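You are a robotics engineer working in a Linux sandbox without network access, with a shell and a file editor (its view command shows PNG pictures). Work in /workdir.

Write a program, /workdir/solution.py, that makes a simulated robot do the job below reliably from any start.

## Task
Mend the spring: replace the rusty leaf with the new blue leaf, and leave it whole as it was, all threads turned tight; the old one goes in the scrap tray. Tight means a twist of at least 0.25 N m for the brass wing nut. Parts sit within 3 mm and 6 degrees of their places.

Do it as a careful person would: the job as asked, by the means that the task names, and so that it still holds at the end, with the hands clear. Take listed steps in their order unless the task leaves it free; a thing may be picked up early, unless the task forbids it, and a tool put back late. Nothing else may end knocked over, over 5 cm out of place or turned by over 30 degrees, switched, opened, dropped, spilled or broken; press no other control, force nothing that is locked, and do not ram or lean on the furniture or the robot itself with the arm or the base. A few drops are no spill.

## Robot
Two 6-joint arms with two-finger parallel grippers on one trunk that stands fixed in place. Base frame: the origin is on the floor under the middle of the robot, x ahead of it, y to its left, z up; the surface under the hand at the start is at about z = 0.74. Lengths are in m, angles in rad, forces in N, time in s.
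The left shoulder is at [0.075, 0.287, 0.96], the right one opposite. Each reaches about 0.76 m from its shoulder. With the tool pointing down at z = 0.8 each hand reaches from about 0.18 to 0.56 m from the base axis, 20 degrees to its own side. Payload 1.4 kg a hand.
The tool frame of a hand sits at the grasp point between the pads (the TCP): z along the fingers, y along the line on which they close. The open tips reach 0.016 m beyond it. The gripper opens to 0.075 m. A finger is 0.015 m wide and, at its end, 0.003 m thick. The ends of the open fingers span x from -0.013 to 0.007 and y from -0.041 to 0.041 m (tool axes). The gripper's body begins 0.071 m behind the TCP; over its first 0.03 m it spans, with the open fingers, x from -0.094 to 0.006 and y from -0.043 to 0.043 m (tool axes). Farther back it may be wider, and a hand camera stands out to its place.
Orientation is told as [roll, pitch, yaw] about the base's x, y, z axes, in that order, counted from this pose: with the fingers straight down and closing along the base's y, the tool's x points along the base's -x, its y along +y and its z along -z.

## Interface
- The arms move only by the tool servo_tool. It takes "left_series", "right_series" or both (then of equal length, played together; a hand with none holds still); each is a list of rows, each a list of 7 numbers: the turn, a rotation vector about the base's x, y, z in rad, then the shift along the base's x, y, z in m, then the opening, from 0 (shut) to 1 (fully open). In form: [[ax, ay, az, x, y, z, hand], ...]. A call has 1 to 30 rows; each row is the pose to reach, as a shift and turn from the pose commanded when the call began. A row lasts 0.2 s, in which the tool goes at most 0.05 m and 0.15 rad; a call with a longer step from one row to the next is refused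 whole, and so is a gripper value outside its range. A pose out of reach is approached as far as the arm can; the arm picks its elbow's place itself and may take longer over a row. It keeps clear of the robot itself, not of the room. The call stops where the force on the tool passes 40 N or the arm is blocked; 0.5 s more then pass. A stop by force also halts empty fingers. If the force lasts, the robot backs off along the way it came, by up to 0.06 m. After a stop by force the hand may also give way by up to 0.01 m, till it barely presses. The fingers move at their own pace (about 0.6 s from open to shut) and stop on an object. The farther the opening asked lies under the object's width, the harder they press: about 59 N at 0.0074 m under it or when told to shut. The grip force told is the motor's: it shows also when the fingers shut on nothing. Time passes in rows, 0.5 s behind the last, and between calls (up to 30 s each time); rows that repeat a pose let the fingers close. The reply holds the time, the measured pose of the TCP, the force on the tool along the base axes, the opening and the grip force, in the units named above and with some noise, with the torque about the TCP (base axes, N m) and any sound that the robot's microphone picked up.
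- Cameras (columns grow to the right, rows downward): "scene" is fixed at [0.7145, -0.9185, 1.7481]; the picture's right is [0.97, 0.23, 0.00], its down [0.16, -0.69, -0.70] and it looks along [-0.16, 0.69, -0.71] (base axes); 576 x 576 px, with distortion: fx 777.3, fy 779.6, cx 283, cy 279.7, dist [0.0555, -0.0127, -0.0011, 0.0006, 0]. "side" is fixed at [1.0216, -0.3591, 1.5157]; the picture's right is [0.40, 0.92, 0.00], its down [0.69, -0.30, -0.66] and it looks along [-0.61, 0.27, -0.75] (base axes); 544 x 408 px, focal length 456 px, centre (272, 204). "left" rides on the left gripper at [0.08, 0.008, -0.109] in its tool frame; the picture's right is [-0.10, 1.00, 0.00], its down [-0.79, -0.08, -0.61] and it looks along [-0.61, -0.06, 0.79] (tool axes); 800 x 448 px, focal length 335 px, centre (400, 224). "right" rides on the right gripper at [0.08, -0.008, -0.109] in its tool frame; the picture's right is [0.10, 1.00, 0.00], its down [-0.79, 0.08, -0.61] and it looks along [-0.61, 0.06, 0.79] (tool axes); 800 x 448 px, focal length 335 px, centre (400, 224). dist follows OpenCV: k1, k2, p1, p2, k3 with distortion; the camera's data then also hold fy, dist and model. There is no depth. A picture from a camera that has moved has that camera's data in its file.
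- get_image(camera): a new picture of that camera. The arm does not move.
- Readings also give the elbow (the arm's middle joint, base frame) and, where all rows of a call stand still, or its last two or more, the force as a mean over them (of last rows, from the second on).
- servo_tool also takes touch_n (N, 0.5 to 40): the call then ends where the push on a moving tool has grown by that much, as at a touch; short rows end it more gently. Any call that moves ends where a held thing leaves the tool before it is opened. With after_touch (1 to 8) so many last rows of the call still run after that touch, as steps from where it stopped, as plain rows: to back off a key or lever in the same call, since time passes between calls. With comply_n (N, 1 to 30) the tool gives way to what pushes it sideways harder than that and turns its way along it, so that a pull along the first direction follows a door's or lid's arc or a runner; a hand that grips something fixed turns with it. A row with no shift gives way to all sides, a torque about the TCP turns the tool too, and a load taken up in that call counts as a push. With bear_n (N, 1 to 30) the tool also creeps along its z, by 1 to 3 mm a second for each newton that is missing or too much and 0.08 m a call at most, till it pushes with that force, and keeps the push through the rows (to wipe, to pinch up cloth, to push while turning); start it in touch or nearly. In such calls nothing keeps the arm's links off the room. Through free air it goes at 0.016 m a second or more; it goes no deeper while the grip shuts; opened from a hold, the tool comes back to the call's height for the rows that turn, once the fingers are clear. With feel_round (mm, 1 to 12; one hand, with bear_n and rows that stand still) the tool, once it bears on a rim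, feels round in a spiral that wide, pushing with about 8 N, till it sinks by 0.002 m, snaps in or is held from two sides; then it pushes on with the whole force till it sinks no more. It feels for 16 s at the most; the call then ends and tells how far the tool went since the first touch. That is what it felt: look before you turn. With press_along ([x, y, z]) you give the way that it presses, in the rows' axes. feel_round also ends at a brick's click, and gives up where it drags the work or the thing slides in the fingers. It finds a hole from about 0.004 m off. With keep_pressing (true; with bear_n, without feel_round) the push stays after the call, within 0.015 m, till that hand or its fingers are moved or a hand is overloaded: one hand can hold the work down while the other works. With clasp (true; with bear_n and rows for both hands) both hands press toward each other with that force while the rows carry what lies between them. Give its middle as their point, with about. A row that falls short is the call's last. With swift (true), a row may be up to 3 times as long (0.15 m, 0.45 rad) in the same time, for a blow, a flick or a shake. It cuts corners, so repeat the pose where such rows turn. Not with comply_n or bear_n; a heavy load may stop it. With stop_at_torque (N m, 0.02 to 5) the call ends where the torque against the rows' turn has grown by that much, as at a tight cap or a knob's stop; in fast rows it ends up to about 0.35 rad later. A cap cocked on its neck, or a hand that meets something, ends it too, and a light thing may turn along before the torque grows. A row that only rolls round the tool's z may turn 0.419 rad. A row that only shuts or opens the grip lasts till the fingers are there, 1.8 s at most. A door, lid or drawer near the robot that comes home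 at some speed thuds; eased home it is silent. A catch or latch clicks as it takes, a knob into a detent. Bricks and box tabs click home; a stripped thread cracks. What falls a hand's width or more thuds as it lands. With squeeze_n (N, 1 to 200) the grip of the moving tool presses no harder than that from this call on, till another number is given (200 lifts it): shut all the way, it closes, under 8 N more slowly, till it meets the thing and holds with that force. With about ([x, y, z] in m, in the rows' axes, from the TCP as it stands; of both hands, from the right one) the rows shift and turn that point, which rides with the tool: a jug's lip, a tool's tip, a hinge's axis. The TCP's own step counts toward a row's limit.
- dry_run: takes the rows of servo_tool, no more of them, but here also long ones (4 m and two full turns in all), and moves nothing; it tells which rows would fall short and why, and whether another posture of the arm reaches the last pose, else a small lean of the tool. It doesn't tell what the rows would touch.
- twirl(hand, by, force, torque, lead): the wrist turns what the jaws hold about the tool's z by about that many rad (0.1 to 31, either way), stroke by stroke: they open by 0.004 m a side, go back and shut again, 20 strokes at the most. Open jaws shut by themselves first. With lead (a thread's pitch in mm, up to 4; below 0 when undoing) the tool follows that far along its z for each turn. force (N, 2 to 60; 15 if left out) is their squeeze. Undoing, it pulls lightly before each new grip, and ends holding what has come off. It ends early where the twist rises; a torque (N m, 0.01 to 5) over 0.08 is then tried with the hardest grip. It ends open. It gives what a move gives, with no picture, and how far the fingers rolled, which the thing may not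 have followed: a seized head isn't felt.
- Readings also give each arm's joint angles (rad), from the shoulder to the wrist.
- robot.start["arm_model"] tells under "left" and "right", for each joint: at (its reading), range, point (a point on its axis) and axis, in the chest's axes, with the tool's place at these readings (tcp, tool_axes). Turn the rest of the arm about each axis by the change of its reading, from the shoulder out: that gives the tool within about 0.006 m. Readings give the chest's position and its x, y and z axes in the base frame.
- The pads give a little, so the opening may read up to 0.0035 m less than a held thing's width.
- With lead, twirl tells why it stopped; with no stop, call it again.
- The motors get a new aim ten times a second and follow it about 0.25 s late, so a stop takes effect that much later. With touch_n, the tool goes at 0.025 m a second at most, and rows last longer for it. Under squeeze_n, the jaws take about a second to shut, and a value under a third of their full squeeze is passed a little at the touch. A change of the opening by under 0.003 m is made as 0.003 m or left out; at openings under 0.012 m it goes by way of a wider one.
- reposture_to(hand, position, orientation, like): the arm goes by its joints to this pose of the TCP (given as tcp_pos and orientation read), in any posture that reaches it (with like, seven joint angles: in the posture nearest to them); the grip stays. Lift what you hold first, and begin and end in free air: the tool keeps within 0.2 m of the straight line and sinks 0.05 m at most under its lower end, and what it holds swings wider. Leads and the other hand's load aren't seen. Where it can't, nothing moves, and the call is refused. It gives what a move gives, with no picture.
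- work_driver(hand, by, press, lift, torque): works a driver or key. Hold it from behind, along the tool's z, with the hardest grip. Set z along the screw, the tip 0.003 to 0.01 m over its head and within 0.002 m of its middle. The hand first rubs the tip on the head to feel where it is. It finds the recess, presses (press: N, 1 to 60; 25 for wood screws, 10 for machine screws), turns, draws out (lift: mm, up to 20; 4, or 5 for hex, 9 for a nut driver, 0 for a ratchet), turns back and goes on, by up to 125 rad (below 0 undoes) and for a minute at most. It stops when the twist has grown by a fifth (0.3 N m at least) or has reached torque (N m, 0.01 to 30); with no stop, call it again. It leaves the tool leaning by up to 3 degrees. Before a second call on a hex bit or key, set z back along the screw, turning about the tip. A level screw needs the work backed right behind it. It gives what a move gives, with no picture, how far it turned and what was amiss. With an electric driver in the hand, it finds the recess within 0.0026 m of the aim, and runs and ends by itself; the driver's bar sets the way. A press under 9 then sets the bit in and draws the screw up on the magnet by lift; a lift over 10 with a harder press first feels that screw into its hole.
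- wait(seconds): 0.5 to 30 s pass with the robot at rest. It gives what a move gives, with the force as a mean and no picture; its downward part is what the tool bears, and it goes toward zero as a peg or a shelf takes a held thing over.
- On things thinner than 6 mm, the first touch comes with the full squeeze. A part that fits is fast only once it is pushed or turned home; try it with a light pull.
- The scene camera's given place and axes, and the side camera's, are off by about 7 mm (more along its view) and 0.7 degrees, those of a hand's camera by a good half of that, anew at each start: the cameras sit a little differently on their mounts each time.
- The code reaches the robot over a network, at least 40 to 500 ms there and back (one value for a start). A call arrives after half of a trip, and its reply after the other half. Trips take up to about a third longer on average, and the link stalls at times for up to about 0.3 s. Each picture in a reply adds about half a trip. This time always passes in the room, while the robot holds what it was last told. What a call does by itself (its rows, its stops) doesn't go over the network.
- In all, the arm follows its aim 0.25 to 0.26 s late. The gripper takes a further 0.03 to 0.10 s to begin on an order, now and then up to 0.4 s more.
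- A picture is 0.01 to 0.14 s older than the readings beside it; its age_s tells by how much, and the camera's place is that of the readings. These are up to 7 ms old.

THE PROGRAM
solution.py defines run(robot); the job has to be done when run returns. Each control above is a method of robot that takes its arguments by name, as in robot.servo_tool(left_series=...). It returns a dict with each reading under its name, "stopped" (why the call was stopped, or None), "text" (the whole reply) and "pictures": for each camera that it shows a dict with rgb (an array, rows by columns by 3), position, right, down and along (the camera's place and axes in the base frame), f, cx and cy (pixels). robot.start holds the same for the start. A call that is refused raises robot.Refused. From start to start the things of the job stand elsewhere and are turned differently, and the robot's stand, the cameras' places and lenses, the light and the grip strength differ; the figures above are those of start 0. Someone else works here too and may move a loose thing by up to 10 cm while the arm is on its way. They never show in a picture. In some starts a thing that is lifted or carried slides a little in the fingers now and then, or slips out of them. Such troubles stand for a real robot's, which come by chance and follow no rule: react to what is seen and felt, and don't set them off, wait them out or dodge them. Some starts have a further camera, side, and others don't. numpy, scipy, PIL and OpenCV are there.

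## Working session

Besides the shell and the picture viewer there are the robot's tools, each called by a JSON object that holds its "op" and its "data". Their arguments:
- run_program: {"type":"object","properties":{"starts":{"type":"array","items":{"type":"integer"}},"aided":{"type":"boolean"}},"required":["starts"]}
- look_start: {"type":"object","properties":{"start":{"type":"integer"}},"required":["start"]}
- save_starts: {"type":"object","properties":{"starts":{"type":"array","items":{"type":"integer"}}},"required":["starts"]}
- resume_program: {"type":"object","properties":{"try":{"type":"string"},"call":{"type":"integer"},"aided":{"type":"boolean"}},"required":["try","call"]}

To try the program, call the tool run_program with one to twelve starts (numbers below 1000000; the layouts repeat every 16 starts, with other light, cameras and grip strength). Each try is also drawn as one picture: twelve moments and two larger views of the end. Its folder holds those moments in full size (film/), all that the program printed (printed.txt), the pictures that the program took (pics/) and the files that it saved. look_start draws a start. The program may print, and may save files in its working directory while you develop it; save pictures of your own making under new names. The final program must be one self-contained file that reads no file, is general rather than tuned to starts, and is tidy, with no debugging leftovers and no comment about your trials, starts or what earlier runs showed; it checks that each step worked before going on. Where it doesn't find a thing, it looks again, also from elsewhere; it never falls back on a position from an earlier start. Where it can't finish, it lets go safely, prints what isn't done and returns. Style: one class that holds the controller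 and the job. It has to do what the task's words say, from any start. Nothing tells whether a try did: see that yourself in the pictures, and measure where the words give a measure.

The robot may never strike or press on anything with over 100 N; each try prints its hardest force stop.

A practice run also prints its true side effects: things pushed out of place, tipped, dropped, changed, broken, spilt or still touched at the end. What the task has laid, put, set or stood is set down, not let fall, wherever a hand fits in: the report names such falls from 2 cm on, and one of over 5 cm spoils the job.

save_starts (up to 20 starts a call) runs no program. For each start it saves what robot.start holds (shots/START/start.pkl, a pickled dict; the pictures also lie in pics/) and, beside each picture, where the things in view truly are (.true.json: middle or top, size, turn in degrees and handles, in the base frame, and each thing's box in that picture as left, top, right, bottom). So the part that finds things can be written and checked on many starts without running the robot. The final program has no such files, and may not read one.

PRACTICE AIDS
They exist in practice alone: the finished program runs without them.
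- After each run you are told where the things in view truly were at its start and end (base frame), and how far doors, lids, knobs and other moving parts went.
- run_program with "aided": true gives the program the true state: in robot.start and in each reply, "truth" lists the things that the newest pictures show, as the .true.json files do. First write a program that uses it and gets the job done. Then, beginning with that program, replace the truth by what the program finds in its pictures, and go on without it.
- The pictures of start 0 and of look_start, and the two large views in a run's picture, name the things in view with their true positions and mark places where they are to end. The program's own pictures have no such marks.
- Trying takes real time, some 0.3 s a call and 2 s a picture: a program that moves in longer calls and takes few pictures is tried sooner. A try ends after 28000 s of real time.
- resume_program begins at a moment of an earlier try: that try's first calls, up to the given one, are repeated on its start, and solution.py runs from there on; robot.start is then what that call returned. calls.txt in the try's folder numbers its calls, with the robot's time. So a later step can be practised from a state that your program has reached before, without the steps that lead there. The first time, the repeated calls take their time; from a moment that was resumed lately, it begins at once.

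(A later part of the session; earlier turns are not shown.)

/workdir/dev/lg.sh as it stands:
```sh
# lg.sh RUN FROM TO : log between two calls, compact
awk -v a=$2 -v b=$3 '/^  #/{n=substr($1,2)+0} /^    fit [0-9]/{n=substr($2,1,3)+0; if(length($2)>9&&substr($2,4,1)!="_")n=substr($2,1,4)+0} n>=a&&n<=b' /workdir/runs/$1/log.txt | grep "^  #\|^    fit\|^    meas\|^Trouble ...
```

```bash
cd /workdir; sed -n 270,520p src/e_job.py
```

```text
            if height < 97:
                self.press(hand, *stroke, stride=30.0)
            else:
                self.drive(hand, *stroke, stop_at_torque=0.35)
                require(self.holding(hand), "the nut has slipped out")
                if self.pull_nut(hand):
                    self.measure_held(hand)
                    self.lay_aside(hand)
                    return
            self.release(hand)
            nut.pose[2, 3] = height + NUT_PITCH / 2
        require(False, "the nut doesn't come off")

    def twist(self, hand):
        """The torque with which the resting hand turns the nut clockwise."""
        self.take_readings(self.robot.wait(seconds=0.5))
        return self.reply[hand + "_moment"][2]

    def start_nut(self):
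        """Set the nut on the bolt. It sinks only a little, so its rim first feels how high the bolt's top is."""
        hand = self.fetch("nut")[0]
        top = level(0, 0, BOLT_TOP, heading(self.on_nut(self.strokes.high, 0) @ self.parts["nut"].pose))[0]
        self.travel(hand, self.aim_held(hand, top @ shift(y=7, z=20)))
        self.move(hand, self.aim_held(hand, top @ shift(y=7, z=7)), tolerance=2.5, stride=6.0)
        self.measure_held(hand)
        self.creep(hand, top @ shift(y=7, z=-7), DOWN, 2.5)
        off, ray = self.ease_off(hand, top)
        require(abs(off[2]) < 6, "the nut has missed the bolt")
        self.correct_held(hand, -ray / ray[2] * off[2])
        self.rise(hand, 6)
        self.seek(hand, top, DOWN, 1.4)

    def screw_on(self):
        hand, nut, low = self.strokes.hand, self.parts["nut"], self.strokes.low
        for _ in range(30):
            self.find("nut")
            if nut.fitted:
                yaw, height = self.grip_nut(self.strokes.high, -1)
            else:
                self.start_nut()
                yaw, height = self.strokes.high, NUT_MIDWAY
            stop = self.drive(hand, *self.sweep(yaw, low, height - 1), stop_at_torque=0.35)
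            require(self.holding(hand), "the nut has slipped out")
            tight = stop and self.tighten(hand)
            self.release(hand)
            nut.pose[2, 3] = max(height - NUT_PITCH / 2, 92)
            if tight:
                self.rise(hand)
                self.sight(hand, "nut", 0)
                if nut.pose[2, 3] < NUT_MIDWAY:
                    return
                self.unscrew()
        require(False, "the nut doesn't get tight")

    def tighten(self, hand):
        """Turn the seated nut on in small steps. Tells whether it got tight before the stroke ran out."""
        low, height = self.strokes.low, self.place_of("nut")[2, 3]
        reached, twist = low + (heading(self.tool(hand) @ inv(self.strokes.grip)) - low + 90) % 360 - 90, 0
        for yaw in np.arange(reached - 4, low - 16, -4):
            self.press(hand, self.on_nut(yaw, height - 1))
            twist = self.twist(hand)
            if twist > NUT_TIGHT:
                break
        return twist > 0.7 * NUT_TIGHT

    # ------------------------------------------------------------ the job

    def survey(self):
        pictures = self.robot.start["pictures"]
        for hand in HANDS:
            self.calibrate_mount(hand, pictures[hand])
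        require(self.find_stand(pictures), "the spring is nowhere to be seen")
        for hand in HANDS:
            self.look(hand, pictures[hand])
        views = self.survey_views()
        require(views[0].sure, "the spring is not where it seemed to be")
        for name in ("blue leaf", "tray"):
            self.find_loose(views, name, (0, -50), 430)
            self.find(name)

    def make_room(self):
        """Get the blue leaf to where it can be lifted, and keep a spot for each part that comes off."""
        self.free("blue leaf")
        self.plan_strokes()
        for name in ("rusty leaf", "short leaf", "nut", "left pin", "right pin"):
            if name != "rusty leaf" or not self.choose(name, self.destinations(name)):
                self.parts[name].spot = (self.choose(name, *self.free_spots(name)) or [None])[-1]

    def take_off(self, name):
        """Lay a part aside that is on the spring, or that has fallen into the tray."""
        self.find(name)
        if self.parts[name].fitted or self.parts[name].floor or self.in_tray(name):
            self.put_aside(name)

    def scrapped(self):
        """Whether the rusty leaf lies down in the tray, with no end on the rim."""
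        leaf = self.parts["rusty leaf"]
        return self.in_tray("rusty leaf") and carry(leaf.pose, leaf.shape.corners)[:, 2].max() < TRAY_RIM + 5

    def scrap(self, may_wait=False):
        """Take the rusty leaf to the tray. While the table is too crowded for that, it may wait off the spring."""
        name, tray = "rusty leaf", self.parts["tray"]
        self.find("tray")
        self.find(name)
        if not self.in_tray(name) and not self.choose(name, self.destinations(name)):
            self.take_off(name)
        if self.scrapped() or (may_wait and not self.choose(name, self.destinations(name))):
            return
        hand, goal = self.fetch(name)
        inside = inv(tray.pose) @ goal
        self.travel(hand, self.aim_held(hand, shift(z=45) @ goal))
        view = self.measure_held(hand)
        if not (self.measure_lying(view, "tray", 10) or self.find_loose([view], "tray", tray.pose[:2, 3], 140)):
            self.lay_aside(hand)
            self.forget("tray")
            require(False, "the tray is not where it was")
        self.move(hand, self.aim_held(hand, shift(z=35) @ tray.pose @ inside))
        self.set_down(hand, tray.pose @ inside)
        require(self.scrapped(), "the rusty leaf doesn't lie in the tray")

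    def stack(self, name):
        hand, goal = self.fetch(name)
        part, mouth = self.parts[name], shift(z=BOLT_TOP + LEAF_THICKNESS - goal[2, 3]) @ goal
        # Over the bolt the leaf hides the spring from the camera, so the hand first looks from beside it.
        self.travel(hand, self.aim_held(hand, shift(y=-55, z=15) @ mouth))
        self.measure_held(hand)
        self.seek(hand, mouth, DOWN, 5)
        self.set_down(hand, goal)
        require(near(part.pose, goal, 4, 3), f"the {name} doesn't sit in its place")

    def push_home(self, hand):
        """Push a pin that is in the near hole on through the far one, at other angles if it misses that."""
        name = self.arms[hand].held
        home = self.parts[name].home
        for pitch, yaw in (*2 * AIMS, AIMS[0]):
            goal = shift(home[0, 3], -20, PIN_HOLE_Z) @ turn("x", pitch) @ turn("z", yaw) @ shift(y=PIN_HOME_Y + 20)
            self.creep(hand, shift(y=-12) @ goal, INWARD, 7)
            if self.place_of(name)[1, 3] < PIN_MOUTH_Y + 15:
                self.move(hand, shift(y=-25) @ self.tool(hand), stride=5.0)
                self.parts[name].fitted = False
                require(False, f"the {name} has missed its hole")
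            self.creep(hand, goal, INWARD, 3, sway=0.2)
            self.press(hand, self.aim_held(hand, goal), push=8 * INWARD)
            if self.place_of(name)[1, 3] > PIN_HOME_Y - 2.5:
                break
            self.press(hand, self.aim_held(hand, shift(y=-16) @ goal))
        self.press(hand, self.aim_held(hand, home), push=3 * INWARD)
        self.release(hand)
        self.rise(hand)

    def inspect_pin(self, name):
        """Look at a pin from along the spring, where it shows how far it is in."""
        yaws, leans = np.array(list(product(range(-60, 241, 15), (0, 12, 25, 35)))).T
        tools = np.array([shift(self.parts[name].home[0, 3], -30, 145) @ turn("z", yaw)
                          @ grip((-25 - 1.7 * lean, 0, 0), 0, lean) for yaw, lean in zip(yaws, leans)])
        hand = self.take_post(tools, 8 * np.sin(np.radians(yaws)) ** 2 + leans / 30)
        require(hand, f"no camera can get a view of the {name}")
        self.sight(hand, name, 0)

    def insert(self, name):
        part = self.parts[name]
        mouth = shift(part.home[0, 3], PIN_MOUTH_Y, PIN_HOLE_Z)
        for _ in range(3):
            self.find(name)
            if part.fitted:
                hand = self.grasp(name, partial(self.choose, name, part.home[None], start=part.home))[0]
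            else:
                hand = self.fetch(name)[0]
                self.travel(hand, self.aim_held(hand, shift(y=-14) @ mouth))
                self.seek(hand, mouth, INWARD, 7)
            self.push_home(hand)
            self.inspect_pin(name)
            if near(part.pose, part.home, 2.8, 4.5) and abs(part.pose[1, 3] - PIN_HOME_Y) < 1.6:
                return
        require(near(part.pose, part.home, 2.8, 45), f"the {name} is not home")

    def steps(self):
        return [("look the bench over", self.survey),
                ("make room", self.make_room),
                ("take out the left pin", partial(self.take_off, "left pin")),
                ("take out the right pin", partial(self.take_off, "right pin")),
                ("take off the nut", self.unscrew),
                ("take off the short leaf", partial(self.take_off, "short leaf")),
                ("take off the rusty leaf", partial(self.scrap, may_wait=True)),
                ("put on the blue leaf", partial(self.stack, "blue leaf")),
                ("put on the short leaf", partial(self.stack, "short leaf")),
                ("screw the nut tight", self.screw_on),
                ("put in the left pin", partial(self.insert, "left pin")),
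                ("put in the right pin", partial(self.insert, "right pin")),
                ("put the rusty leaf in the tray", self.scrap),
                ("move the hands clear", partial(self.park, *HANDS))]

    def recover(self):
        """After a trouble, note where the hands were, to shun that next time, and leave them empty and clear."""
        self.take_readings(self.robot.wait(seconds=1.0))
        for hand, arm in self.arms.items():
            name = arm.held
            arm.setbacks.append(self.tool(hand))
            if name and self.holding(hand) and not self.parts[name].fitted:
                self.parts[name].spot = None
                self.rise(hand, 15)
                self.lay_aside(hand)
            elif name:
                self.release(hand)
                self.forget(name)
            if not arm.parked and self.sightings and self.tool(hand)[2, 3] < 150:
                self.drive(hand, shift(z=35) @ self.tool(hand), stride=10.0)

    def let_go(self):
        """Lower whatever is still in a hand onto what lies below it, and open."""
        for hand, arm in self.arms.items():
            if arm.held:
                name, place = arm.held, self.place_of(arm.held)
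                self.attempt(partial(self.creep, hand, shift(z=-place[2, 3]) @ place, DOWN, 8))
                self.release(hand)
                self.forget(name)
                self.rise(hand)

    def attempt(self, action):
        try:
            action()
        except Exception as trouble:
            print("Trouble:", trouble)
            return False
        return True

    def mend(self):
        """Do the steps in their order, and try each a few times."""
        steps, troubles = self.steps(), 0
        while steps and troubles < 12:
            self.daring = min(troubles // 2, 1)
            if self.attempt(steps[0][1]):
                steps, troubles = steps[1:], 0
                for arm in self.arms.values():
                    arm.setbacks.clear()
            else:
                troubles += 1
                if not any(self.attempt(self.recover) for _ in range(2)):
                    self.attempt(self.let_go)
        if steps:
            self.attempt(partial(self.park, *HANDS))
            print("Not done:", "; ".join(title for title, _ in steps))
        else:
            print("The spring is mended.")


def run(robot):
    SpringMender(robot).mend()
```

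```bash
cd /workdir; cat src/c_kin.py; cat dev/k.py
```

```text
# ---------------------------------------------------------------- arms

JOINT_FRICTION = np.array([3.3, 11, 6, 5.5, 6, 5]) * 1e-3   # rad by which a joint trails its command
JOINT_STIFFNESS = np.array([80, 80, 80, 20, 10, 10]) * 1e3   # N mm per rad
LEAST_ELBOW = 0.42   # rad; a straighter arm gains no reach and is hard to steer


def reading_pose(reply, hand):
    axes = Rotation.from_euler("xyz", reply[hand + "_orientation"]).as_matrix() @ np.diag([-1, 1, -1])
    return frame(axes, np.array(reply[hand + "_tcp_pos"]) * 1000)


def read_arm(start, hand):
    """An arm's joints in the base frame, and what the controller keeps about it."""
    model = {key: np.array(value) for key, value in start["arm_model"][hand].items()}
    real = norm(model["axis"], axis=1) > 0.5
    chest = frame(Rotation.from_matrix(np.array(start["chest axes"]).T).as_matrix(),
                  np.array(start["chest position"]) * 1000)
    axes, joints, limits = model["axis"][real] @ chest[:3, :3].T, model["at"][real], model["range"][real].T
    limits[0, 2] = LEAST_ELBOW
    return SimpleNamespace(
        real=real, zero=joints, limits=limits,
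        points=carry(chest, model["point"][real] * 1000), axes=axes / norm(axes, axis=1)[:, None],
        tool=chest @ frame(Rotation.from_matrix(model["tool_axes"].T).as_matrix(), model["tcp"] * 1000),
        joints=joints, command=joints, aim=joints, lead=np.zeros(6), sag=np.zeros(6), travel=0.0, load=0.0,
        opening=FULL_OPENING, let_go=FULL_OPENING, held=None, grasped=None, parked=False, setbacks=[])


def forward(arm, joints):
    """The tool's pose as the motors tell it, and its Jacobian."""
    pose, points, axes = np.eye(4), [], []
    for point, axis, angle in zip(arm.points, arm.axes, joints - arm.zero):
        points.append(carry(pose, point))
        axes.append(pose[:3, :3] @ axis)
        swing = rotation(axis * angle)
        pose = pose @ frame(swing, point - swing @ point)
    pose, points, axes = pose @ arm.tool, np.array(points), np.array(axes)
    return pose, np.vstack([np.cross(axes, pose[:3, 3] - points).T, axes.T])


def inverse(arm, goal, joints, slack=0.0):
    """The joint angles that come nearest to the goal, within this slack of their limits."""
    weights, low, high = np.array([1, 1, 1, 300, 300, 300]), arm.limits[0] - slack, arm.limits[1] + slack
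    for _ in range(40):
        pose, jacobian = forward(arm, joints)
        error, jacobian = weights * gap(pose, goal), weights[:, None] * jacobian
        for _ in range(3):
            step = np.linalg.solve(jacobian.T @ jacobian + 40 * np.eye(6), jacobian.T @ error)
            jacobian = jacobian * np.where(step < 0, joints > low, joints < high)
        moved = np.clip(joints + step * 0.3 / max(0.3, np.abs(step).max()), low, high)
        if np.abs(moved - joints).max() < 2e-5:
            break
        joints = moved
    return joints


def in_short_steps(arm, commands):
    """The commands after the first, with more between those that lie too far apart for one row."""
    poses, filled = [forward(arm, joints)[0] for joints in commands], []
    for i in range(1, len(commands)):
        step = gap(poses[i - 1], poses[i])
        pieces = int(max(norm(step[:3]) / 44, norm(step[3:]) / 0.14)) + 1
        filled += list(np.linspace(commands[i - 1], commands[i], pieces + 1)[1:])
    return filled


def friction_lead(lead, change):
    """By how much the commands must lead the joints after this change; a reversal first takes up the slack."""
    sense, way = np.sign(change), np.abs(change)
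    lead = lead + sense * np.maximum(0.8 * JOINT_FRICTION - sense * lead, 0) * (1 - np.exp(-way / 0.0015))
    return lead + (sense * JOINT_FRICTION - lead) * (1 - np.exp(-way / 0.03))


def strain(arm, poses, daring=0.0):
    """How near each tool pose (base frame) is to the arm's limits; infinite within a margin that daring uses up."""
    wrist = poses[:, :3, :3] @ (-44, 0, -166) + poses[:, :3, 3] - (*arm.points[0, :2], arm.points[1, 2])
    outward = wrist * (1, 1, 0) / norm(wrist[:, :2], axis=1)[:, None]
    sideways = np.cross((0, 0, 1), outward)
    hinge = np.cross(sideways, poses[:, :3, 2])
    hinge /= norm(hinge, axis=1)[:, None]
    pointing = np.cross(hinge, sideways)
    span = wrist - 74 * pointing - 20 * outward
    length = norm(span, axis=1)
    forearm = np.arcsin(span[:, 2] / length) - np.arccos(np.clip((length - 6200 / length) / 504, -1, 1))
    bend = np.degrees(forearm - np.arctan2(pointing[:, 2], (pointing * outward).sum(1)))
    roll = np.degrees(np.arccos(np.clip((hinge * poses[:, :3, 0]).sum(1), -1, 1)))
    cost = (np.maximum(length - 400, 0) / 60) ** 2 + (np.maximum(roll - 90, 0) / 15) ** 2
    able = (170 < length) & (length < 503 + 8 * daring) & (roll < 111 + 4 * daring) & (bend < 98 + 2 * daring)
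    return np.where(able, cost, np.inf)


def error_basis(pose, jacobian):
    """How a step of the stand, of each joint and of the tool on its wrist moves the tool."""
    stand = np.eye(6)
    stand[:3, 3:] = np.cross(np.eye(3), pose[:3, 3]).T
    return np.hstack([stand, jacobian, np.kron(np.eye(2), pose[:3, :3])])


def error_variances(node, others):
    """How much of each term of error_basis a posture shares with the others."""
    same_arm = np.array([other.hand == node.hand for other in others])[:, None]
    same_load = np.array([other.load == node.load for other in others])[:, None]
    apart = norm(np.array([other.joints for other in others]) - node.joints, axis=1)[:, None]
    since = np.abs(np.array([other.travel for other in others]) - node.travel)[:, None]
    alike, recent = np.exp(-0.5 * (apart / 0.8) ** 2), np.exp(-since / 1.0)
    joints = np.radians([1.5, 1, 1, 2, 2, 2]) ** 2 + np.radians([0.2, 0.3, 0.3, 0.5, 0.5, 0.5]) ** 2 * alike
    joints = joints + np.radians([0.02, 0.15, 0.15, 0.2, 0.1, 0.1]) ** 2 * same_load
    tool = np.diag(spread(2.5, 0.7)) + np.diag(spread(1.5, 0.3)) * alike + np.diag(spread(0.4, 0.15)) * recent
    stand = np.tile(np.diag(spread((25, 25, 8), (0.5, 0.5, 3))), (len(others), 1))
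    return np.hstack([stand, joints * same_arm, tool * same_arm])


# ---------------------------------------------------------------- room

CELL = 4.0
AXES = (*[np.arange(-520, 521, CELL, np.float32)] * 2, np.arange(0, 300, CELL, np.float32))
AMPLE = 24.0
TRUNK = trunk_solid()


def stamp(field, shape, pose):
    """Enter a body in a field, which holds each cell's distance from the nearest thing."""
    normals = shape.normals @ pose[:3, :3].T
    planes = np.c_[normals, shape.offsets + normals @ pose[:3, 3]].astype(np.float32)
    for piece, corners in enumerate(shape.hulls):
        corners = carry(pose, corners)
        spans = tuple(slice(*np.searchsorted(axis, (along.min() - AMPLE, along.max() + AMPLE)))
                      for axis, along in zip(AXES, corners.T))
        x, y, z = np.ix_(*(axis[span] for axis, span in zip(AXES, spans)))
        distance = reduce(np.maximum, (a * x + b * y + (c * z - d) for a, b, c, d in planes[shape.piece == piece]))
        field[spans] = np.minimum(field[spans], distance)


def overhead(field):
    """The field for things that come down or go up: each cell counts what lies above it too."""
    return np.minimum.accumulate(field[..., ::-1], 2)[..., ::-1].copy()


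def clearance(field, poses, points):
    """For each pose, the least value that the field has at the points carried by it."""
    least = [np.zeros(0)]
    for first in range(0, len(poses), 2000):
        some = poses[first:first + 2000]
        places = some[:, :3, :3] @ points.T + some[:, :3, 3:] - [[axis[0]] for axis in AXES]
        least.append(ndimage.map_coordinates(field, places.transpose(1, 0, 2) / CELL, order=1, mode="nearest").min(1))
    return np.concatenate(least)


def crowding(room, least, enough):
    return np.where(room > least, 6 * (np.maximum(enough - room, 0) / (enough - least)) ** 2, np.inf)


def flood(start, costs):
    """The cheapest sum of costs from the start to each cell of a grid, by steps between neighbours."""
    while True:
        sums = np.minimum(start, ndimage.minimum_filter(start, 3, mode="nearest") + costs)
        if (sums == start).all():
            return sums
        start = sums


def trace_back(sums, cell):
    """The cells on the cheapest way from the start of a flood to this cell."""
    way, padded = [np.array(cell)], np.pad(sums, 1, constant_values=np.inf)
    while sums[tuple(way[0])] > 0:
        around = padded[tuple(slice(i, i + 3) for i in way[0])]
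        way.insert(0, way[0] + np.unravel_index(around.argmin(), around.shape) - 1)
    return np.array(way)
"""full flow with logs and a checkpoint after each step; resumes from /workdir/dev/from.txt if robot.start is not a true start"""
from h import *
from h import _print
import traceback
class K(Dev):
    first=0
    def steps(s):
        def wrap(k,title,step):
            def go():
                print('=== step',k,title);step();s.checkpoint(str(k+1));_print('%d:#%d'%(k,s.robot.n),end=' ');s.dump()
            return title,go
        return [wrap(k,*e) for k,e in enumerate(super().steps())][s.first:s.last]
    def recover(s):
        super().recover();s.checkpoint('r%d'%s.robot.n)
    drops=None
    flip=()
    def stack(s,name):
        s.fake=name if name in s.flip else None
        super().stack(name)
    fake=None
    def upright(s,name): return name!=s.fake and super().upright(name)
    def turn_over(s,name):
        _print('[#%d turn %s]'%(s.robot.n,name),end=' ')
        super().turn_over(name);s.fake=None;s.flip=[n for n in s.flip if n!=name]
    def play(s,hand,commands,**o):
        """dev: lets go on purpose now and then, to practise the recovery"""
        arm=s.arms[hand]
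        if s.drops is None:
            a=open('/workdir/dev/drop.txt').read().split();s.chance,s.drops,s.which=float(a[0]),int(a[1]),a[2:]
            s.rng=np.random.default_rng(int(abs(s.base[0,3])*1e4)%100000+s.robot.n+int(time.time()))
        if arm.held and s.upright(arm.held) and s.drops and len(commands)>3 and (not s.which or any(w in arm.held for w in s.which)) and not o:
            P=[s.tool(hand,j)@s.parts[arm.held].pose for j in commands]
            if norm(P[-1][:3,3]-s.place_of(arm.held)[:3,3])>28 and max(p[2,3] for p in P)>32 and s.rng.random()<s.chance:
                ok=[i for i in range(1,min(len(P),14)) if P[i][2,3]>28 and not(s.parts[arm.held].fitted and 'pin' in arm.held and P[i][1,3]>-95)]
                if ok:
                    r=s.rng.choice(ok);s.drops-=1
                    stop=super().play(hand,commands[:r+1])
                    if stop: return stop
                    print('  #%d DROP'%s.robot.n,arm.held,fmt(s.place_of(arm.held)));_print('[#%d DROP %s at %s]'%(s.robot.n,arm.held,s.place_of(arm.held)[:3,3].round()),end=' ')
                    arm.opening=s.parts[arm.held].width+7;super().play(hand,commands[r:r+3]);arm.aim=arm.joints
                    return 'dropped'
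        return super().play(hand,commands,**o)
    def attempt(s,action):
        def go():
            try: action()
            except Exception as e:
                print('!! #%d'%s.robot.n,traceback.format_exc());_print('[#%d %s]'%(s.robot.n,str(e)[:90]),end=' ');raise
        return super().attempt(go)
def run(robot):
    t=time.time()
    if robot.start['time']>1:
        L=[l.split() for l in open('/workdir/dev/from.txt') if l.strip()]
        def miss(l):
            r=pickle.load(open(l[0],'rb'))[1]['reply'];return sum(norm(np.subtract(r[h+'_tcp_pos'],robot.start[h+'_tcp_pos'])) for h in HANDS)+1e-4*abs(r['time']-robot.start['time'])
        path,first,*last=min(L,key=miss)
        s=K.restore(robot,path);s.drops=None;s.first=int(first);s.last=int(last[0]) if last else 99
    else: s=K(Spy(robot));s.last=99
    exec(open('/workdir/dev/pre.txt').read())
    try: s.mend()
    finally: s.dump();_print('t=%.0f real=%.0f'%(s.reply['time'],time.time()-t))
```

```bash
cd /workdir; echo "0 0" > dev/drop.txt; sh dev/lg.sh 070_start1205 296 440 150 | grep -v "^fit" | head -150
```

```text
#296 r -> (-39 -60 47) off [-0.0 -1.5 -2.1] F [-0 -1 1] w 44.9 
#297 r -> (-39 -60 47) off [0.5 -0.6 -1.9] F [-1 3 -1] w 44.9 
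#298 r -> (-39 -60 27) off [-0.4 0.5 1.1] F [1 0 1] w 44.9 
#299 open right 0 -> 34.5 f 56
#300 DROP short leaf (-66.9 -61.6 19.0 | -0.4 -1.0 16.3)
#301 r -> (-140 -51 31) off [25.7 -24.8 8.4] F [-1 4 -2] w 42.5 dropped 
Trouble: dropped
#303 r -> (-115 -76 39) off [-0.1 -0.2 -0.3] F [ 1 -2 1] w 42.5 
#304 open right 45 -> 45.6 f 0
#305 r -> (-115 -76 74) off [0.6 -1.0 -2.9] F [-1 -0 -2] w 45.6 
=== step 8 put on the short leaf
#306 r -> (254 -423 260) off [0.6 -0.7 0.6] F [1 2 1] w 45.6 
#307 l -> (-85 -59 190) off [1.2 -1.4 0.9] F [-0 0 1] w 59.8 
meas short leaf 0.00 (0.0 0.0 92.0 | 0.0 0.0 22.2) 
meas short leaf 0.00 (0.0 0.0 92.0 | 0.0 0.0 22.2) 
meas short leaf 0.00 (0.0 0.0 92.0 | 0.0 0.0 22.2) 
meas short leaf 0.75 (-68.6 -61.4 11.3 | -0.0 0.0 -163.4) 
meas short leaf 0.71 (-68.2 -60.7 0.1 | 180.0 0.0 -163.3) 
meas short leaf 0.00 (-68.6 -84.3 17.3 | 90.0 0.0 16.0) 
meas short leaf 0.00 (-68.6 -84.3 17.3 | 90.0 0.0 16.0) 
meas short leaf 0.00 (-68.6 -84.3 17.3 | 90.0 0.0 16.0) 
meas short leaf 0.00 (-68.6 -84.3 17.3 | 90.0 0.0 16.0) 
meas short leaf 0.00 (-68.7 -83.7 17.3 | 90.0 0.0 16.0) 
meas short leaf 0.00 (-68.7 -83.7 17.3 | 90.0 0.0 16.0) 
meas short leaf 0.68 (-68.2 -63.4 15.6 | 16.0 -2.1 16.3) 
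meas short leaf 0.83 (-68.7 -62.9 13.7 | 8.8 -2.6 16.0) 
meas short leaf 0.00 (-68.7 -83.7 17.3 | 90.0 0.0 16.0) 
meas short leaf 0.00 (-68.7 -83.7 17.3 | 90.0 0.0 16.0) 
meas short leaf 0.00 (-68.7 -83.7 15.2 | 122.0 0.0 16.0) 
meas short leaf 0.00 (-68.7 -83.7 15.2 | 122.0 0.0 16.0) 
meas short leaf 0.00 (-70.8 -76.6 17.3 | 90.0 0.0 -164.0) 
meas short leaf 0.00 (-70.8 -76.6 17.3 | 90.0 0.0 -164.0) 
meas short leaf 0.00 (-70.8 -76.6 17.3 | 90.0 -0.0 -164.0) 
meas short leaf 0.00 (-70.8 -76.6 17.3 | 90.0 -0.0 -164.0) 
meas short leaf 0.00 (-70.6 -77.2 17.3 | 90.0 0.0 -164.0) 
meas short leaf 0.00 (-70.6 -77.2 17.3 | 90.0 0.0 -164.0) 
meas short leaf 0.00 (-70.6 -77.2 19.4 | 58.0 0.0 -164.0) 
meas short leaf 0.70 (-69.0 -62.2 15.5 | 2.3 2.7 -164.0) 
meas short leaf 0.00 (-70.6 -77.2 17.3 | 90.0 0.0 -164.0) 
meas short leaf 0.00 (-70.6 -77.2 17.3 | 90.0 0.0 -164.0) 
meas short leaf 0.00 (-70.6 -77.2 15.2 | 122.0 0.0 -164.0) 
meas short leaf 0.00 (-70.6 -77.2 15.2 | 122.0 0.0 -164.0) 
#309 l -> (-69 -111 184) off [0.9 -0.1 -0.4] F [-1 1 0] w 59.8 
meas short leaf 0.79 (-68.7 -61.0 11.4 | 0.2 -0.1 17.0) 
meas short leaf 0.56 (-68.5 -59.3 0.2 | 179.8 0.1 -162.7) 
meas short leaf 0.62 (-68.6 -60.0 2.0 | 177.5 1.5 -163.6) 
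meas short leaf 0.57 (-68.0 -62.5 6.4 | 178.2 7.2 -166.3) 
meas short leaf 0.56 (-68.0 -62.5 6.5 | 178.3 7.3 -166.4) 
meas short leaf 0.00 (-64.3 -82.9 17.3 | 90.0 0.0 -164.0) 
meas short leaf 0.00 (-64.3 -82.9 17.3 | 90.0 0.0 -164.0) 
meas short leaf 0.00 (-64.3 -82.9 17.3 | 90.0 0.0 -164.0) 
meas short leaf 0.00 (-64.3 -82.9 17.3 | 90.0 0.0 -164.0) 
meas short leaf 0.00 (-64.1 -83.4 17.3 | 90.0 0.0 -164.0) 
meas short leaf 0.00 (-64.1 -83.4 17.3 | 90.0 0.0 -164.0) 
meas short leaf 0.00 (-64.1 -83.4 19.4 | 58.0 0.0 -164.0) 
meas short leaf 0.00 (-64.1 -83.4 19.4 | 58.0 0.0 -164.0) 
meas short leaf 0.00 (-64.1 -83.4 17.3 | 90.0 0.0 -164.0) 
meas short leaf 0.00 (-64.1 -83.4 17.3 | 90.0 0.0 -164.0) 
meas short leaf 0.00 (-64.1 -83.4 15.2 | 122.0 0.0 -164.0) 
meas short leaf 0.00 (-64.1 -83.4 15.2 | 122.0 0.0 -164.0) 
meas short leaf 0.00 (-62.1 -90.5 17.3 | 90.0 0.0 16.0) 
meas short leaf 0.00 (-62.1 -90.5 17.3 | 90.0 0.0 16.0) 
meas short leaf 0.00 (-62.1 -90.5 17.3 | 90.0 0.0 16.0) 
meas short leaf 0.00 (-62.1 -90.5 17.3 | 90.0 0.0 16.0) 
meas short leaf 0.00 (-62.3 -90.0 17.3 | 90.0 0.0 16.0) 
meas short leaf 0.00 (-62.3 -90.0 17.3 | 90.0 0.0 16.0) 
meas short leaf 0.00 (-62.3 -90.0 19.4 | 58.0 0.0 16.0) 
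meas short leaf 0.00 (-62.3 -90.0 19.4 | 58.0 0.0 16.0) 
meas short leaf 0.00 (-62.3 -90.0 17.3 | 90.0 0.0 16.0) 
meas short leaf 0.00 (-62.3 -90.0 17.3 | 90.0 0.0 16.0) 
meas short leaf 0.00 (-62.3 -90.0 15.2 | 122.0 0.0 16.0) 
meas short leaf 0.00 (-62.3 -90.0 15.2 | 122.0 0.0 16.0) 
#311 l -> (-264 91 265) off [-0.1 0.7 1.4] F [-0 -2 -2] w 59.8 
#312 r -> (-70 -64 92) off [-1.1 -0.4 1.2] F [-1 0 2] w 45.6 
meas short leaf 0.50 (-68.9 -64.1 11.2 | -0.0 -0.5 15.6) 
meas short leaf 0.75 (-66.3 -63.3 19.2 | -0.6 -3.5 15.9) 
#314 r -> (-68 -66 54) off [-0.6 0.6 -0.4] F [-1 1 3] w 45.6 
meas short leaf 0.45 (-70.9 -64.3 11.0 | -0.0 -0.7 15.0) 
meas short leaf 0.81 (-67.4 -63.4 18.6 | -1.4 -3.6 15.2) 
#316 r -> (-69 -66 49) off [-0.6 0.0 0.5] F [ 2 -3 1] w 45.6 
#317 r -> (-69 -66 29) off [-0.3 -0.0 0.2] F [ 2 -3 2] w 45.6 
#318 open right 0 -> 35.4 f 56
#319 r -> (-129 -45 29) off [1.7 -2.2 1.4] F [ 3 -5 -2] w 35.4 
#320 r -> (-129 -45 25) off [-1.7 3.3 5.2] F [ 0 -0 -0] w 35.4 
#321 r -> (-129 -45 25) off [-1.7 2.9 4.8] F [-0 2 1] w 35.4 
#322 r -> (-129 -45 25) off [-0.6 3.0 4.8] F [-1 3 3] w 35.4 
#323 r -> (-129 -45 25) off [-1.7 3.3 4.5] F [-1 2 2] w 35.4 
#324 r -> (-130 -45 25) off [-0.2 3.1 4.8] F [-2 4 2] w 35.4 
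#325 r -> (-129 -45 20) off [-1.9 2.3 8.6] F [ 2 -4 5] w 35.4 
#326 r -> (-131 -43 29) off [-0.2 0.2 0.4] F [ 0 -1 2] w 35.4 
#327 open right 45 -> 45.4 f 0
#328 r -> (-126 -48 63) off [1.0 -1.8 -5.5] F [-1 2 -1] w 45.4 
meas short leaf 0.76 (-126.7 -39.0 10.9 | 0.2 -0.4 47.5) 
Trouble: no hand can get at the short leaf
#331 r -> (-124 -50 87) off [0.5 -0.4 -2.5] F [-0 0 -3] w 45.4 
=== step 8 put on the short leaf
#333 r -> (253 -426 260) off [0.7 -0.1 0.7] F [1 2 2] w 45.4 
#334 l -> (-127 -39 190) off [1.4 0.0 -0.3] F [-1 1 1] w 59.8 
meas short leaf 0.00 (0.0 0.0 92.0 | 0.0 0.0 47.5) 
meas short leaf 0.00 (0.0 0.0 92.0 | 0.0 0.0 47.5) 
meas short leaf 0.00 (0.0 0.0 92.0 | 0.0 0.0 47.5) 
meas short leaf 0.49 (-188.0 -104.8 11.2 | -0.0 0.0 -131.5) 
meas short leaf 0.62 (-188.2 -105.7 13.2 | -4.6 1.4 -132.1) 
meas short leaf 0.00 (-184.3 -97.1 11.2 | 0.0 0.0 -136.0) 
meas short leaf 0.60 (-184.7 -101.6 12.3 | -6.1 11.0 -133.8) 
meas short leaf 0.54 (-189.2 -104.3 0.0 | -179.8 0.0 -132.4) 
meas short leaf 0.61 (-189.5 -105.1 2.6 | 175.3 0.6 -132.5) 
meas short leaf 0.00 (-184.3 -97.1 0.0 | -180.0 0.0 -136.0) 
meas short leaf 0.59 (-185.2 -99.4 -0.8 | 174.2 10.9 -134.2) 
meas short leaf 0.00 (-186.4 -97.1 17.3 | 90.0 0.0 28.0) 
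meas short leaf 0.00 (-186.4 -97.1 17.3 | 90.0 0.0 28.0) 
meas short leaf 0.00 (-186.4 -97.1 17.3 | 90.0 0.0 28.0) 
meas short leaf 0.00 (-186.4 -97.1 17.3 | 90.0 0.0 28.0) 
meas short leaf 0.00 (-186.7 -96.6 17.3 | 90.0 0.0 28.0) 
meas short leaf 0.00 (-186.7 -96.6 17.3 | 90.0 0.0 28.0) 
meas short leaf 0.00 (-186.7 -96.6 19.4 | 58.0 0.0 28.0) 
meas short leaf 0.00 (-186.7 -96.6 19.4 | 58.0 0.0 28.0) 
meas short leaf 0.00 (-186.7 -96.6 17.3 | 90.0 0.0 28.0) 
meas short leaf 0.00 (-186.7 -96.6 17.3 | 90.0 0.0 28.0) 
meas short leaf 0.00 (-186.7 -96.6 15.2 | 122.0 0.0 28.0) 
meas short leaf 0.00 (-186.7 -96.6 15.2 | 122.0 0.0 28.0) 
meas short leaf 0.00 (-190.2 -90.1 17.3 | 90.0 0.0 -152.0) 
meas short leaf 0.00 (-190.2 -90.1 17.3 | 90.0 0.0 -152.0) 
meas short leaf 0.00 (-190.2 -90.1 17.3 | 90.0 0.0 -152.0) 
meas short leaf 0.00 (-190.2 -90.1 17.3 | 90.0 0.0 -152.0) 
meas short leaf 0.00 (-189.9 -90.6 17.3 | 90.0 0.0 -152.0) 
meas short leaf 0.00 (-189.9 -90.6 17.3 | 90.0 0.0 -152.0) 
meas short leaf 0.00 (-189.9 -90.6 19.4 | 58.0 0.0 -152.0) 
meas short leaf 0.00 (-189.9 -90.6 19.4 | 58.0 0.0 -152.0) 
meas short leaf 0.00 (-189.9 -90.6 17.3 | 90.0 0.0 -152.0) 
meas short leaf 0.00 (-189.9 -90.6 17.3 | 90.0 0.0 -152.0) 
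meas short leaf 0.00 (-189.9 -90.6 15.2 | 122.0 0.0 -152.0) 
meas short leaf 0.00 (-189.9 -90.6 15.2 | 122.0 0.0 -152.0) 
#336 l -> (-223 -71 184) off [0.8 0.5 1.1] F [2 0 1] w 59.8 
meas short leaf 0.00 (-192.4 -103.6 11.2 | 0.0 0.0 -136.0) 
meas short leaf 0.00 (-192.4 -103.6 11.2 | 0.0 0.0 -136.0) 
meas short leaf 0.00 (-192.4 -103.6 11.2 | 0.0 0.0 -136.0) 
meas short leaf 0.00 (-192.4 -103.6 11.2 | 0.0 0.0 -136.0) 
meas short leaf 0.00 (-192.4 -103.6 0.0 | 180.0 0.0 -136.0) 
meas short leaf 0.00 (-192.4 -103.6 0.0 | 180.0 0.0 -136.0) 
meas short leaf 0.00 (-192.4 -103.6 0.0 | -180.0 0.0 -136.0) 
meas short leaf 0.00 (-192.4 -103.6 0.0 | -180.0 0.0 -136.0) 
meas short leaf 0.00 (-186.0 -99.3 17.3 | 90.0 0.0 44.0) 
meas short leaf 0.00 (-186.0 -99.3 17.3 | 90.0 0.0 44.0) 
meas short leaf 0.00 (-186.0 -99.3 17.3 | 90.0 0.0 44.0) 
meas short leaf 0.00 (-186.0 -99.3 17.3 | 90.0 0.0 44.0) 
meas short leaf 0.00 (-186.4 -98.8 17.3 | 90.0 0.0 44.0) 
meas short leaf 0.00 (-186.4 -98.8 17.3 | 90.0 0.0 44.0) 
meas short leaf 0.00 (-186.4 -98.8 19.4 | 58.0 0.0 44.0) 
meas short leaf 0.00 (-186.4 -98.8 19.4 | 58.0 0.0 44.0) 
```

```bash
cd /workdir; sh dev/lg.sh 070_start1205 336 470 150 | grep -v "^fit\|^meas short leaf 0.00" | head -130; grep -n -A14 "!! #423" runs/070_start1205/log.txt | cut -c1-150
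```

```text
#336 l -> (-223 -71 184) off [0.8 0.5 1.1] F [2 0 1] w 59.8 
#338 l -> (-187 -104 94) off [-0.2 0.6 -1.6] F [ 1 -1 2] w 44.9 
meas short leaf 0.40 (-187.9 -102.5 11.2 | 0.0 0.0 -133.3) 
meas short leaf 0.43 (-188.5 -103.8 12.6 | 0.2 0.3 -132.8) 
#340 l -> (-186 -101 46) off [0.2 0.5 -1.3] F [-0 -1 2] w 44.9 
Trouble: the short leaf is not where it was
#343 l -> (-186 -100 80) off [-0.4 0.5 1.0] F [ 0 -0 -1] w 44.9 
=== step 8 put on the short leaf
#344 l -> (-204 -74 187) off [-0.0 0.5 1.4] F [1 1 1] w 59.8 
meas short leaf 0.72 (-128.7 -39.8 11.4 | 0.0 0.1 -132.5) 
meas short leaf 0.67 (-129.0 -39.8 0.1 | 180.0 0.0 -132.3) 
meas short leaf 0.49 (-115.8 -52.4 20.4 | 89.3 -12.0 47.6) 
meas short leaf 0.54 (-128.1 -41.0 9.5 | 165.3 -4.2 47.6) 
meas short leaf 0.81 (-128.9 -40.6 10.0 | 179.4 -2.7 47.5) 
meas short leaf 0.43 (-128.0 -53.4 17.7 | 90.7 0.4 -132.3) 
meas short leaf 0.44 (-128.1 -53.5 17.6 | 90.7 0.4 -132.3) 
meas short leaf 0.44 (-128.1 -53.5 17.6 | 90.7 0.4 -132.3) 
meas short leaf 0.73 (-129.6 -39.1 9.5 | 165.6 5.5 -132.7) 
meas short leaf 0.79 (-129.5 -40.1 9.9 | 174.7 2.0 -132.6) 
#346 l -> (-263 91 264) off [0.2 -0.4 -1.4] F [ 0 -2 -1] w 59.8 
#347 r -> (-62 -107 165) off [-1.7 0.8 1.5] F [1 0 2] w 60.4 
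meas short leaf 0.65 (-131.8 -39.1 11.6 | -0.3 0.0 -131.3) 
meas short leaf 0.39 (-133.6 -36.6 -0.0 | 179.9 0.0 -130.9) 
#349 r -> (-173 -86 93) off [0.6 0.2 0.1] F [ 4 -8 1] w 45.4 
meas short leaf 0.63 (-128.5 -38.6 11.2 | 0.0 0.0 -132.4) 
#351 r -> (-171 -85 46) off [0.3 0.6 0.2] F [ 1 -3 0] w 45.4 
meas short leaf 0.53 (-128.0 -38.2 11.2 | 0.0 0.2 -132.8) 
meas short leaf 0.58 (-127.5 -37.7 10.5 | -0.9 1.8 -132.6) 
meas short leaf 0.62 (-127.3 -37.5 10.2 | -1.7 2.1 -132.6) 
meas short leaf 0.62 (-127.1 -37.3 10.0 | -1.7 2.2 -132.6) 
#353 r -> (-170 -84 42) off [-0.3 0.1 0.7] F [ 2 -4 0] w 45.4 
#354 r -> (-170 -84 22) off [-0.8 2.7 9.4] F [-3 7 4] w 45.2 
#355 r -> (-170 -84 22) off [-0.8 2.7 8.9] F [-1 1 5] w 45.2 SHORT
#356 r -> (-170 -84 22) off [-0.8 2.7 8.9] F [-1 1 5] w 45.2 SHORT
#357 open right 0 -> 5.8 f 56
Trouble: the short leaf is not well between the fingers
#360 r -> (-173 -82 32) off [-1.6 0.9 0.2] F [ 1 -5 5] w 5.4 
#361 open right 45 -> 45.2 f 0
#362 r -> (-172 -82 67) off [1.7 -6.2 -13.3] F [-4 9 -1] w 45.4 
=== step 8 put on the short leaf
#363 r -> (251 -429 260) off [1.7 -4.8 -8.5] F [1 1 1] w 45.4 
#364 l -> (-129 -38 190) off [0.2 1.3 -0.8] F [0 1 1] w 59.8 
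meas short leaf 0.50 (-185.9 -102.7 11.2 | -0.0 0.0 48.7) 
meas short leaf 0.62 (-187.5 -104.8 12.6 | 4.0 -1.2 47.9) 
meas short leaf 0.65 (-180.0 -97.9 18.7 | 5.6 -9.9 46.6) 
meas short leaf 0.54 (-179.4 -94.0 0.0 | -179.9 0.0 -131.9) 
meas short leaf 0.63 (-181.0 -96.2 3.0 | 175.7 1.6 -132.3) 
meas short leaf 0.64 (-180.8 -97.4 9.9 | 174.4 6.2 -133.0) 
#366 l -> (-222 -70 184) off [0.8 -0.2 1.9] F [1 1 1] w 59.8 
#368 l -> (-186 -103 94) off [-0.2 0.3 -1.3] F [ 0 -1 2] w 44.9 
meas short leaf 0.44 (-187.8 -103.0 11.2 | -0.0 -0.0 47.2) 
meas short leaf 0.46 (-188.5 -103.9 12.4 | -0.3 -0.4 47.3) 
#370 l -> (-186 -101 46) off [-0.9 -0.6 -0.7] F [-1 -1 1] w 44.9 
Trouble: the short leaf is not where it was
#373 l -> (-187 -102 80) off [0.2 0.1 1.1] F [-1 -0 -1] w 44.9 
=== step 8 put on the short leaf
#374 l -> (-204 -74 187) off [0.7 0.4 2.2] F [ 1 -0 2] w 59.8 
meas short leaf 0.69 (-128.7 -39.9 11.4 | -0.0 0.0 -132.4) 
meas short leaf 0.70 (-129.0 -39.9 0.1 | -180.0 0.0 -132.2) 
meas short leaf 0.40 (-118.7 -56.1 17.3 | 90.1 -0.0 47.6) 
meas short leaf 0.44 (-113.4 -50.1 18.1 | 90.1 -0.6 47.7) 
meas short leaf 0.41 (-114.4 -51.3 17.3 | 90.1 -0.0 47.9) 
meas short leaf 0.44 (-113.2 -49.9 18.0 | 90.1 -0.7 47.7) 
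meas short leaf 0.54 (-127.6 -42.0 18.2 | 28.7 -0.4 48.4) 
meas short leaf 0.41 (-114.4 -51.3 17.3 | 90.1 -0.0 47.9) 
meas short leaf 0.44 (-113.2 -49.9 18.0 | 90.1 -0.7 47.7) 
meas short leaf 0.69 (-128.3 -41.2 10.4 | 167.4 -4.6 47.6) 
meas short leaf 0.47 (-127.6 -53.2 17.3 | 90.0 0.0 -132.3) 
meas short leaf 0.52 (-119.1 -44.1 18.8 | 89.8 0.6 -133.0) 
meas short leaf 0.47 (-127.1 -52.5 17.3 | 90.0 0.0 -132.4) 
meas short leaf 0.46 (-125.2 -50.5 17.9 | 90.0 0.4 -132.5) 
meas short leaf 0.47 (-127.1 -52.5 17.3 | 90.0 0.0 -132.4) 
meas short leaf 0.46 (-125.2 -50.5 17.9 | 90.0 0.4 -132.5) 
meas short leaf 0.80 (-129.4 -39.6 9.3 | 171.3 4.8 -132.6) 
#376 l -> (-262 90 263) off [-0.0 -0.2 -0.8] F [ 1 -0 0] w 59.8 
#377 r -> (-62 -107 165) off [-1.1 -4.5 -7.1] F [1 0 1] w 60.4 
meas short leaf 0.63 (-131.8 -38.9 11.6 | 0.4 0.1 48.8) 
#379 r -> (251 -430 260) off [1.0 -4.5 -6.4] F [1 1 1] w 60.4 
#380 l -> (-173 -86 93) off [0.9 -1.1 -0.5] F [-2 0 1] w 44.9 
meas short leaf 0.74 (-128.6 -39.0 11.7 | -0.1 -0.1 47.5) 
#382 l -> (-171 -85 47) off [-0.9 -0.2 -0.6] F [-0 0 0] w 44.9 
meas short leaf 0.67 (-128.3 -38.6 11.9 | -0.0 -0.2 47.0) 
#384 l -> (-171 -84 43) off [-1.0 -0.2 -0.7] F [-1 -0 1] w 44.9 
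#385 l -> (-171 -84 23) off [0.3 0.4 8.7] F [-5 -6 17] w 44.7 
#386 l -> (-171 -84 23) off [0.4 0.5 8.3] F [-7 -4 22] w 44.7 
#387 l -> (-171 -84 23) off [0.5 0.8 7.9] F [-9 -5 24] w 44.5 
#388 open left 0 -> 18.2 f 0
Trouble: the short leaf is not well between the fingers
#391 l -> (-171 -83 32) off [-2.3 2.0 -0.3] F [-3 2 2] w 7.8 
#392 open left 45 -> 44.9 f 0
#393 l -> (-169 -84 67) off [5.5 -1.4 0.7] F [-2 -0 -1] w 44.9 
=== step 8 put on the short leaf
#394 l -> (-129 -38 190) off [4.3 -3.4 -0.7] F [-0 -1 -2] w 59.8 
meas short leaf 0.58 (-185.6 -102.0 11.2 | -0.1 -0.0 48.8) 
meas short leaf 0.58 (-189.4 -104.5 0.0 | 179.8 -0.0 47.8) 
meas short leaf 0.59 (-190.0 -105.6 2.6 | -175.0 -0.9 47.6) 
meas short leaf 0.63 (-185.9 -100.4 0.2 | -173.8 -6.7 46.8) 
meas short leaf 0.64 (-187.7 -103.0 2.4 | -173.8 -5.3 46.9) 
#396 l -> (-253 -35 165) off [4.8 -3.0 -0.2] F [ 1 -0 1] w 59.8 
#398 l -> (-262 90 263) off [2.0 -4.3 0.3] F [-2 -2 -2] w 59.8 
#400 r -> (-184 -100 92) off [-0.7 -3.9 -3.8] F [-3 5 1] w 45.4 
meas short leaf 0.48 (-187.2 -103.3 11.2 | -0.0 -0.0 48.2) 
meas short leaf 0.50 (-187.9 -104.2 12.0 | -0.1 -0.5 48.2) 
meas short leaf 0.50 (-190.1 -106.7 9.7 | 0.1 -5.0 48.1) 
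#402 r -> (-186 -101 46) off [0.5 -2.6 -4.0] F [ 3 -4 1] w 45.4 
#403 r -> (-186 -101 46) off [0.4 -2.9 -8.5] F [ 2 -4 -1] w 45.4 
#404 r -> (-186 -101 46) off [1.2 -0.5 -1.1] F [ 0 -1 -1] w 45.4 
Trouble: the short leaf is not where it was
#407 r -> (-184 -102 80) off [0.9 -2.2 -1.6] F [ 1 -0 -2] w 45.4 
=== step 8 put on the short leaf
#409 r -> (251 -429 260) off [2.7 -0.7 -3.8] F [2 1 2] w 45.4 
#410 l -> (-196 -71 187) off [3.9 -0.4 1.6] F [2 2 1] w 59.8 
meas short leaf 0.73 (-128.8 -39.6 11.4 | -0.0 0.1 -132.4) 
meas short leaf 0.69 (-129.2 -39.7 0.1 | -180.0 0.0 -132.2) 
meas short leaf 0.46 (-127.9 -52.9 17.3 | 90.2 0.0 -132.2) 
meas short leaf 0.49 (-123.9 -48.8 18.0 | 90.5 0.4 -132.5) 
meas short leaf 0.49 (-128.4 -53.6 17.3 | 90.2 0.0 -132.2) 
meas short leaf 0.50 (-121.1 -45.6 16.4 | 90.8 0.7 -132.8) 
meas short leaf 0.58 (-130.2 -39.5 17.3 | 17.3 2.4 -133.0) 
meas short leaf 0.76 (-129.2 -40.5 17.3 | 0.1 2.2 -132.6) 
meas short leaf 0.49 (-128.4 -53.6 17.3 | 90.2 0.0 -132.2) 
meas short leaf 0.50 (-121.1 -45.6 16.4 | 90.8 0.7 -132.8) 
meas short leaf 0.76 (-129.7 -39.3 9.6 | 168.4 5.3 -132.8) 
meas short leaf 0.81 (-129.1 -40.3 9.5 | 178.9 3.1 -132.5) 
meas short leaf 0.53 (-116.3 -52.3 18.5 | 89.9 -1.5 47.6) 
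meas short leaf 0.56 (-116.2 -52.3 18.5 | 89.7 -4.2 47.3) 
meas short leaf 0.40 (-118.6 -55.1 17.3 | 90.0 -0.0 47.8) 
meas short leaf 0.44 (-113.8 -49.8 17.4 | 90.0 -0.7 47.9) 
meas short leaf 0.67 (-128.2 -41.7 18.4 | 24.6 -2.5 48.2) 
meas short leaf 0.81 (-129.1 -40.6 17.2 | 5.6 -2.1 47.5) 
2240:!! #423 Traceback (most recent call last):
2241-  File "/workdir/dev/k.py", line 45, in go
2242-    try: action()
2243-         ~~~~~~^^
2244-  File "/workdir/dev/k.py", line 10, in go
2245-    print('=== step',k,title);step();s.checkpoint(str(k+1));_print('%d:#%d'%(k,s.robot.n),end=' ');s.dump()
2246-                              ~~~~^^
2247-  File "/workdir/dev/k.py", line 19, in stack
2248-    super().stack(name)
2249-    ~~~~~~~~~~~~~^^^^^^
2250-  File "/tmp/all_src.py", line 1823, in stack
2251-    hand, goal = self.fetch(name)
2252-                 ~~~~~~~~~~^^^^^^
2253-  File "/tmp/all_src.py", line 1661, in fetch
2254-    self.drag(name)
```

```bash
cd /workdir; ls runs/070_start1205 | grep -v "^ov_\|^cp_" | head -20; ls runs/070_start1205/film | head -20
```

```text
calls.txt
film
film.png
log.pkl
log.txt
m_003_left_tray.pkl
m_005_left_blueleaf.pkl
m_015_left_blueleaf.pkl
m_017_left_blueleaf.pkl
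m_028_left_blueleaf.pkl
m_030_left_leftpin.pkl
m_035_left_leftpin.pkl
m_043_left_leftpin.pkl
m_046_right_rightpin.pkl
m_053_right_rightpin.pkl
m_061_right_rightpin.pkl
m_064_left_nut.pkl
m_072_left_nut.pkl
m_080_left_nut.pkl
m_088_left_nut.pkl
00_0s.png
01_63s.png
02_107s.png
03_160s.png
04_231s.png
05_325s.png
06_412s.png
07_571s.png
08_806s.png
09_1050s.png
10_1171s.png
11_1374s.png
```

```bash
cd /workdir; sed -n 2254,2275p runs/070_start1205/log.txt | cut -c1-150; sh dev/lg.sh 070_start1205 411 440 150 | grep -v "^fit\|^meas" | head -40; ls runs/070_start1205/ | grep "^ov_3[1-5]"; tail -12 runs/070_start1205/calls.txt | cut -c1-200
```

```text
    self.drag(name)
    ~~~~~~~~~^^^^^^
  File "/tmp/all_src.py", line 1590, in drag
    hand, way = self.grasp(name, partial(self.plan_drag, name), part.width + DRAG_PLAY)
                ~~~~~~~~~~^^^^^^^^^^^^^^^^^^^^^^^^^^^^^^^^^^^^^^^^^^^^^^^^^^^^^^^^^^^^^
  File "/tmp/all_src.py", line 1463, in grasp
    self.travel(hand, shift(z=24 if part.fitted else 70) @ part.pose @ pinched, 4.0 if part.fitted else 12.0)
    ~~~~~~~~~~~^^^^^^^^^^^^^^^^^^^^^^^^^^^^^^^^^^^^^^^^^^^^^^^^^^^^^^^^^^^^^^^^^^^^^^^^^^^^^^^^^^^^^^^^^^^^^^
  File "/tmp/all_src.py", line 988, in travel
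    self.move(hand, *self.route(hand, goal), goal, tolerance=tolerance)
    ~~~~~~~~~^^^^^^^^^^^^^^^^^^^^^^^^^^^^^^^^^^^^^^^^^^^^^^^^^^^^^^^^^^
  File "/tmp/all_src.py", line 936, in move
    self.press(hand, *(goals[-1:] if misses else goals), stride=stride)
    ~~~~~~~~~~^^^^^^^^^^^^^^^^^^^^^^^^^^^^^^^^^^^^^^^^^^^^^^^^^^^^^^^^^
  File "/tmp/all_src.py", line 922, in press
    stop = self.drive(hand, *goals, stride=stride, push=push)
  File "/workdir/dev/h.py", line 51, in drive
    r=super().drive(hand,*goals,**k)
  File "/tmp/all_src.py", line 918, in drive
    return self.play(hand, commands + commands[-1:], **options)
           ~~~~~~~~~^^^^^^^^^^^^^^^^^^^^^^^^^^^^^^^^^^^^^^^^^^^
  File "/workdir/dev/k.py", line 42, in play
#412 l -> (-262 90 263) off [0.3 -3.2 -1.2] F [ 0 -3 -2] w 59.8 
#413 r -> (-62 -107 165) off [-0.5 -1.3 -2.1] F [0 1 2] w 60.4 
Trouble: no hand can get at the short leaf
=== step 8 put on the short leaf
#416 r -> (251 -430 260) off [1.9 -2.3 -3.0] F [1 1 1] w 60.4 
#417 l -> (-132 -39 190) off [3.0 1.7 -1.1] F [0 1 0] w 59.8 
#419 l -> (-246 -27 165) off [2.3 -2.1 0.4] F [ 1 -1 1] w 59.8 
#421 l -> (-262 90 263) off [-1.5 -3.9 -0.4] F [-1 -2 -2] w 59.8 
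Trouble: row 1 steps farther than a row can; nothing moved
=== step 8 put on the short leaf
Trouble: row 1 steps farther than a row can; nothing moved
#428 r -> (251 -430 260) off [-75.9 11.7 -81.3] F [2 2 0] w 45.4 SHORT
#429 r -> (251 -430 260) off [-7.5 0.1 1.1] F [3 2 1] w 45.4 
ov_310_left.jpg
ov_313_right.jpg
ov_315_right.jpg
ov_329_right.jpg
ov_335_left.jpg
ov_337_left.jpg
ov_339_left.jpg
ov_341_left.jpg
ov_345_left.jpg
ov_348_right.jpg
ov_350_right.jpg
ov_352_right.jpg
416 1307.2 s servo_tool
417 1310.6 s servo_tool
418 1311.0 s get_image
419 1324.1 s servo_tool
420 1324.5 s get_image
421 1345.3 s servo_tool
422 1351.4 s servo_tool
423 1353.7 s wait
424 1364.7 s servo_tool
425 1366.9 s wait
426 1368.3 s servo_tool
427 1373.6 s servo_tool
```

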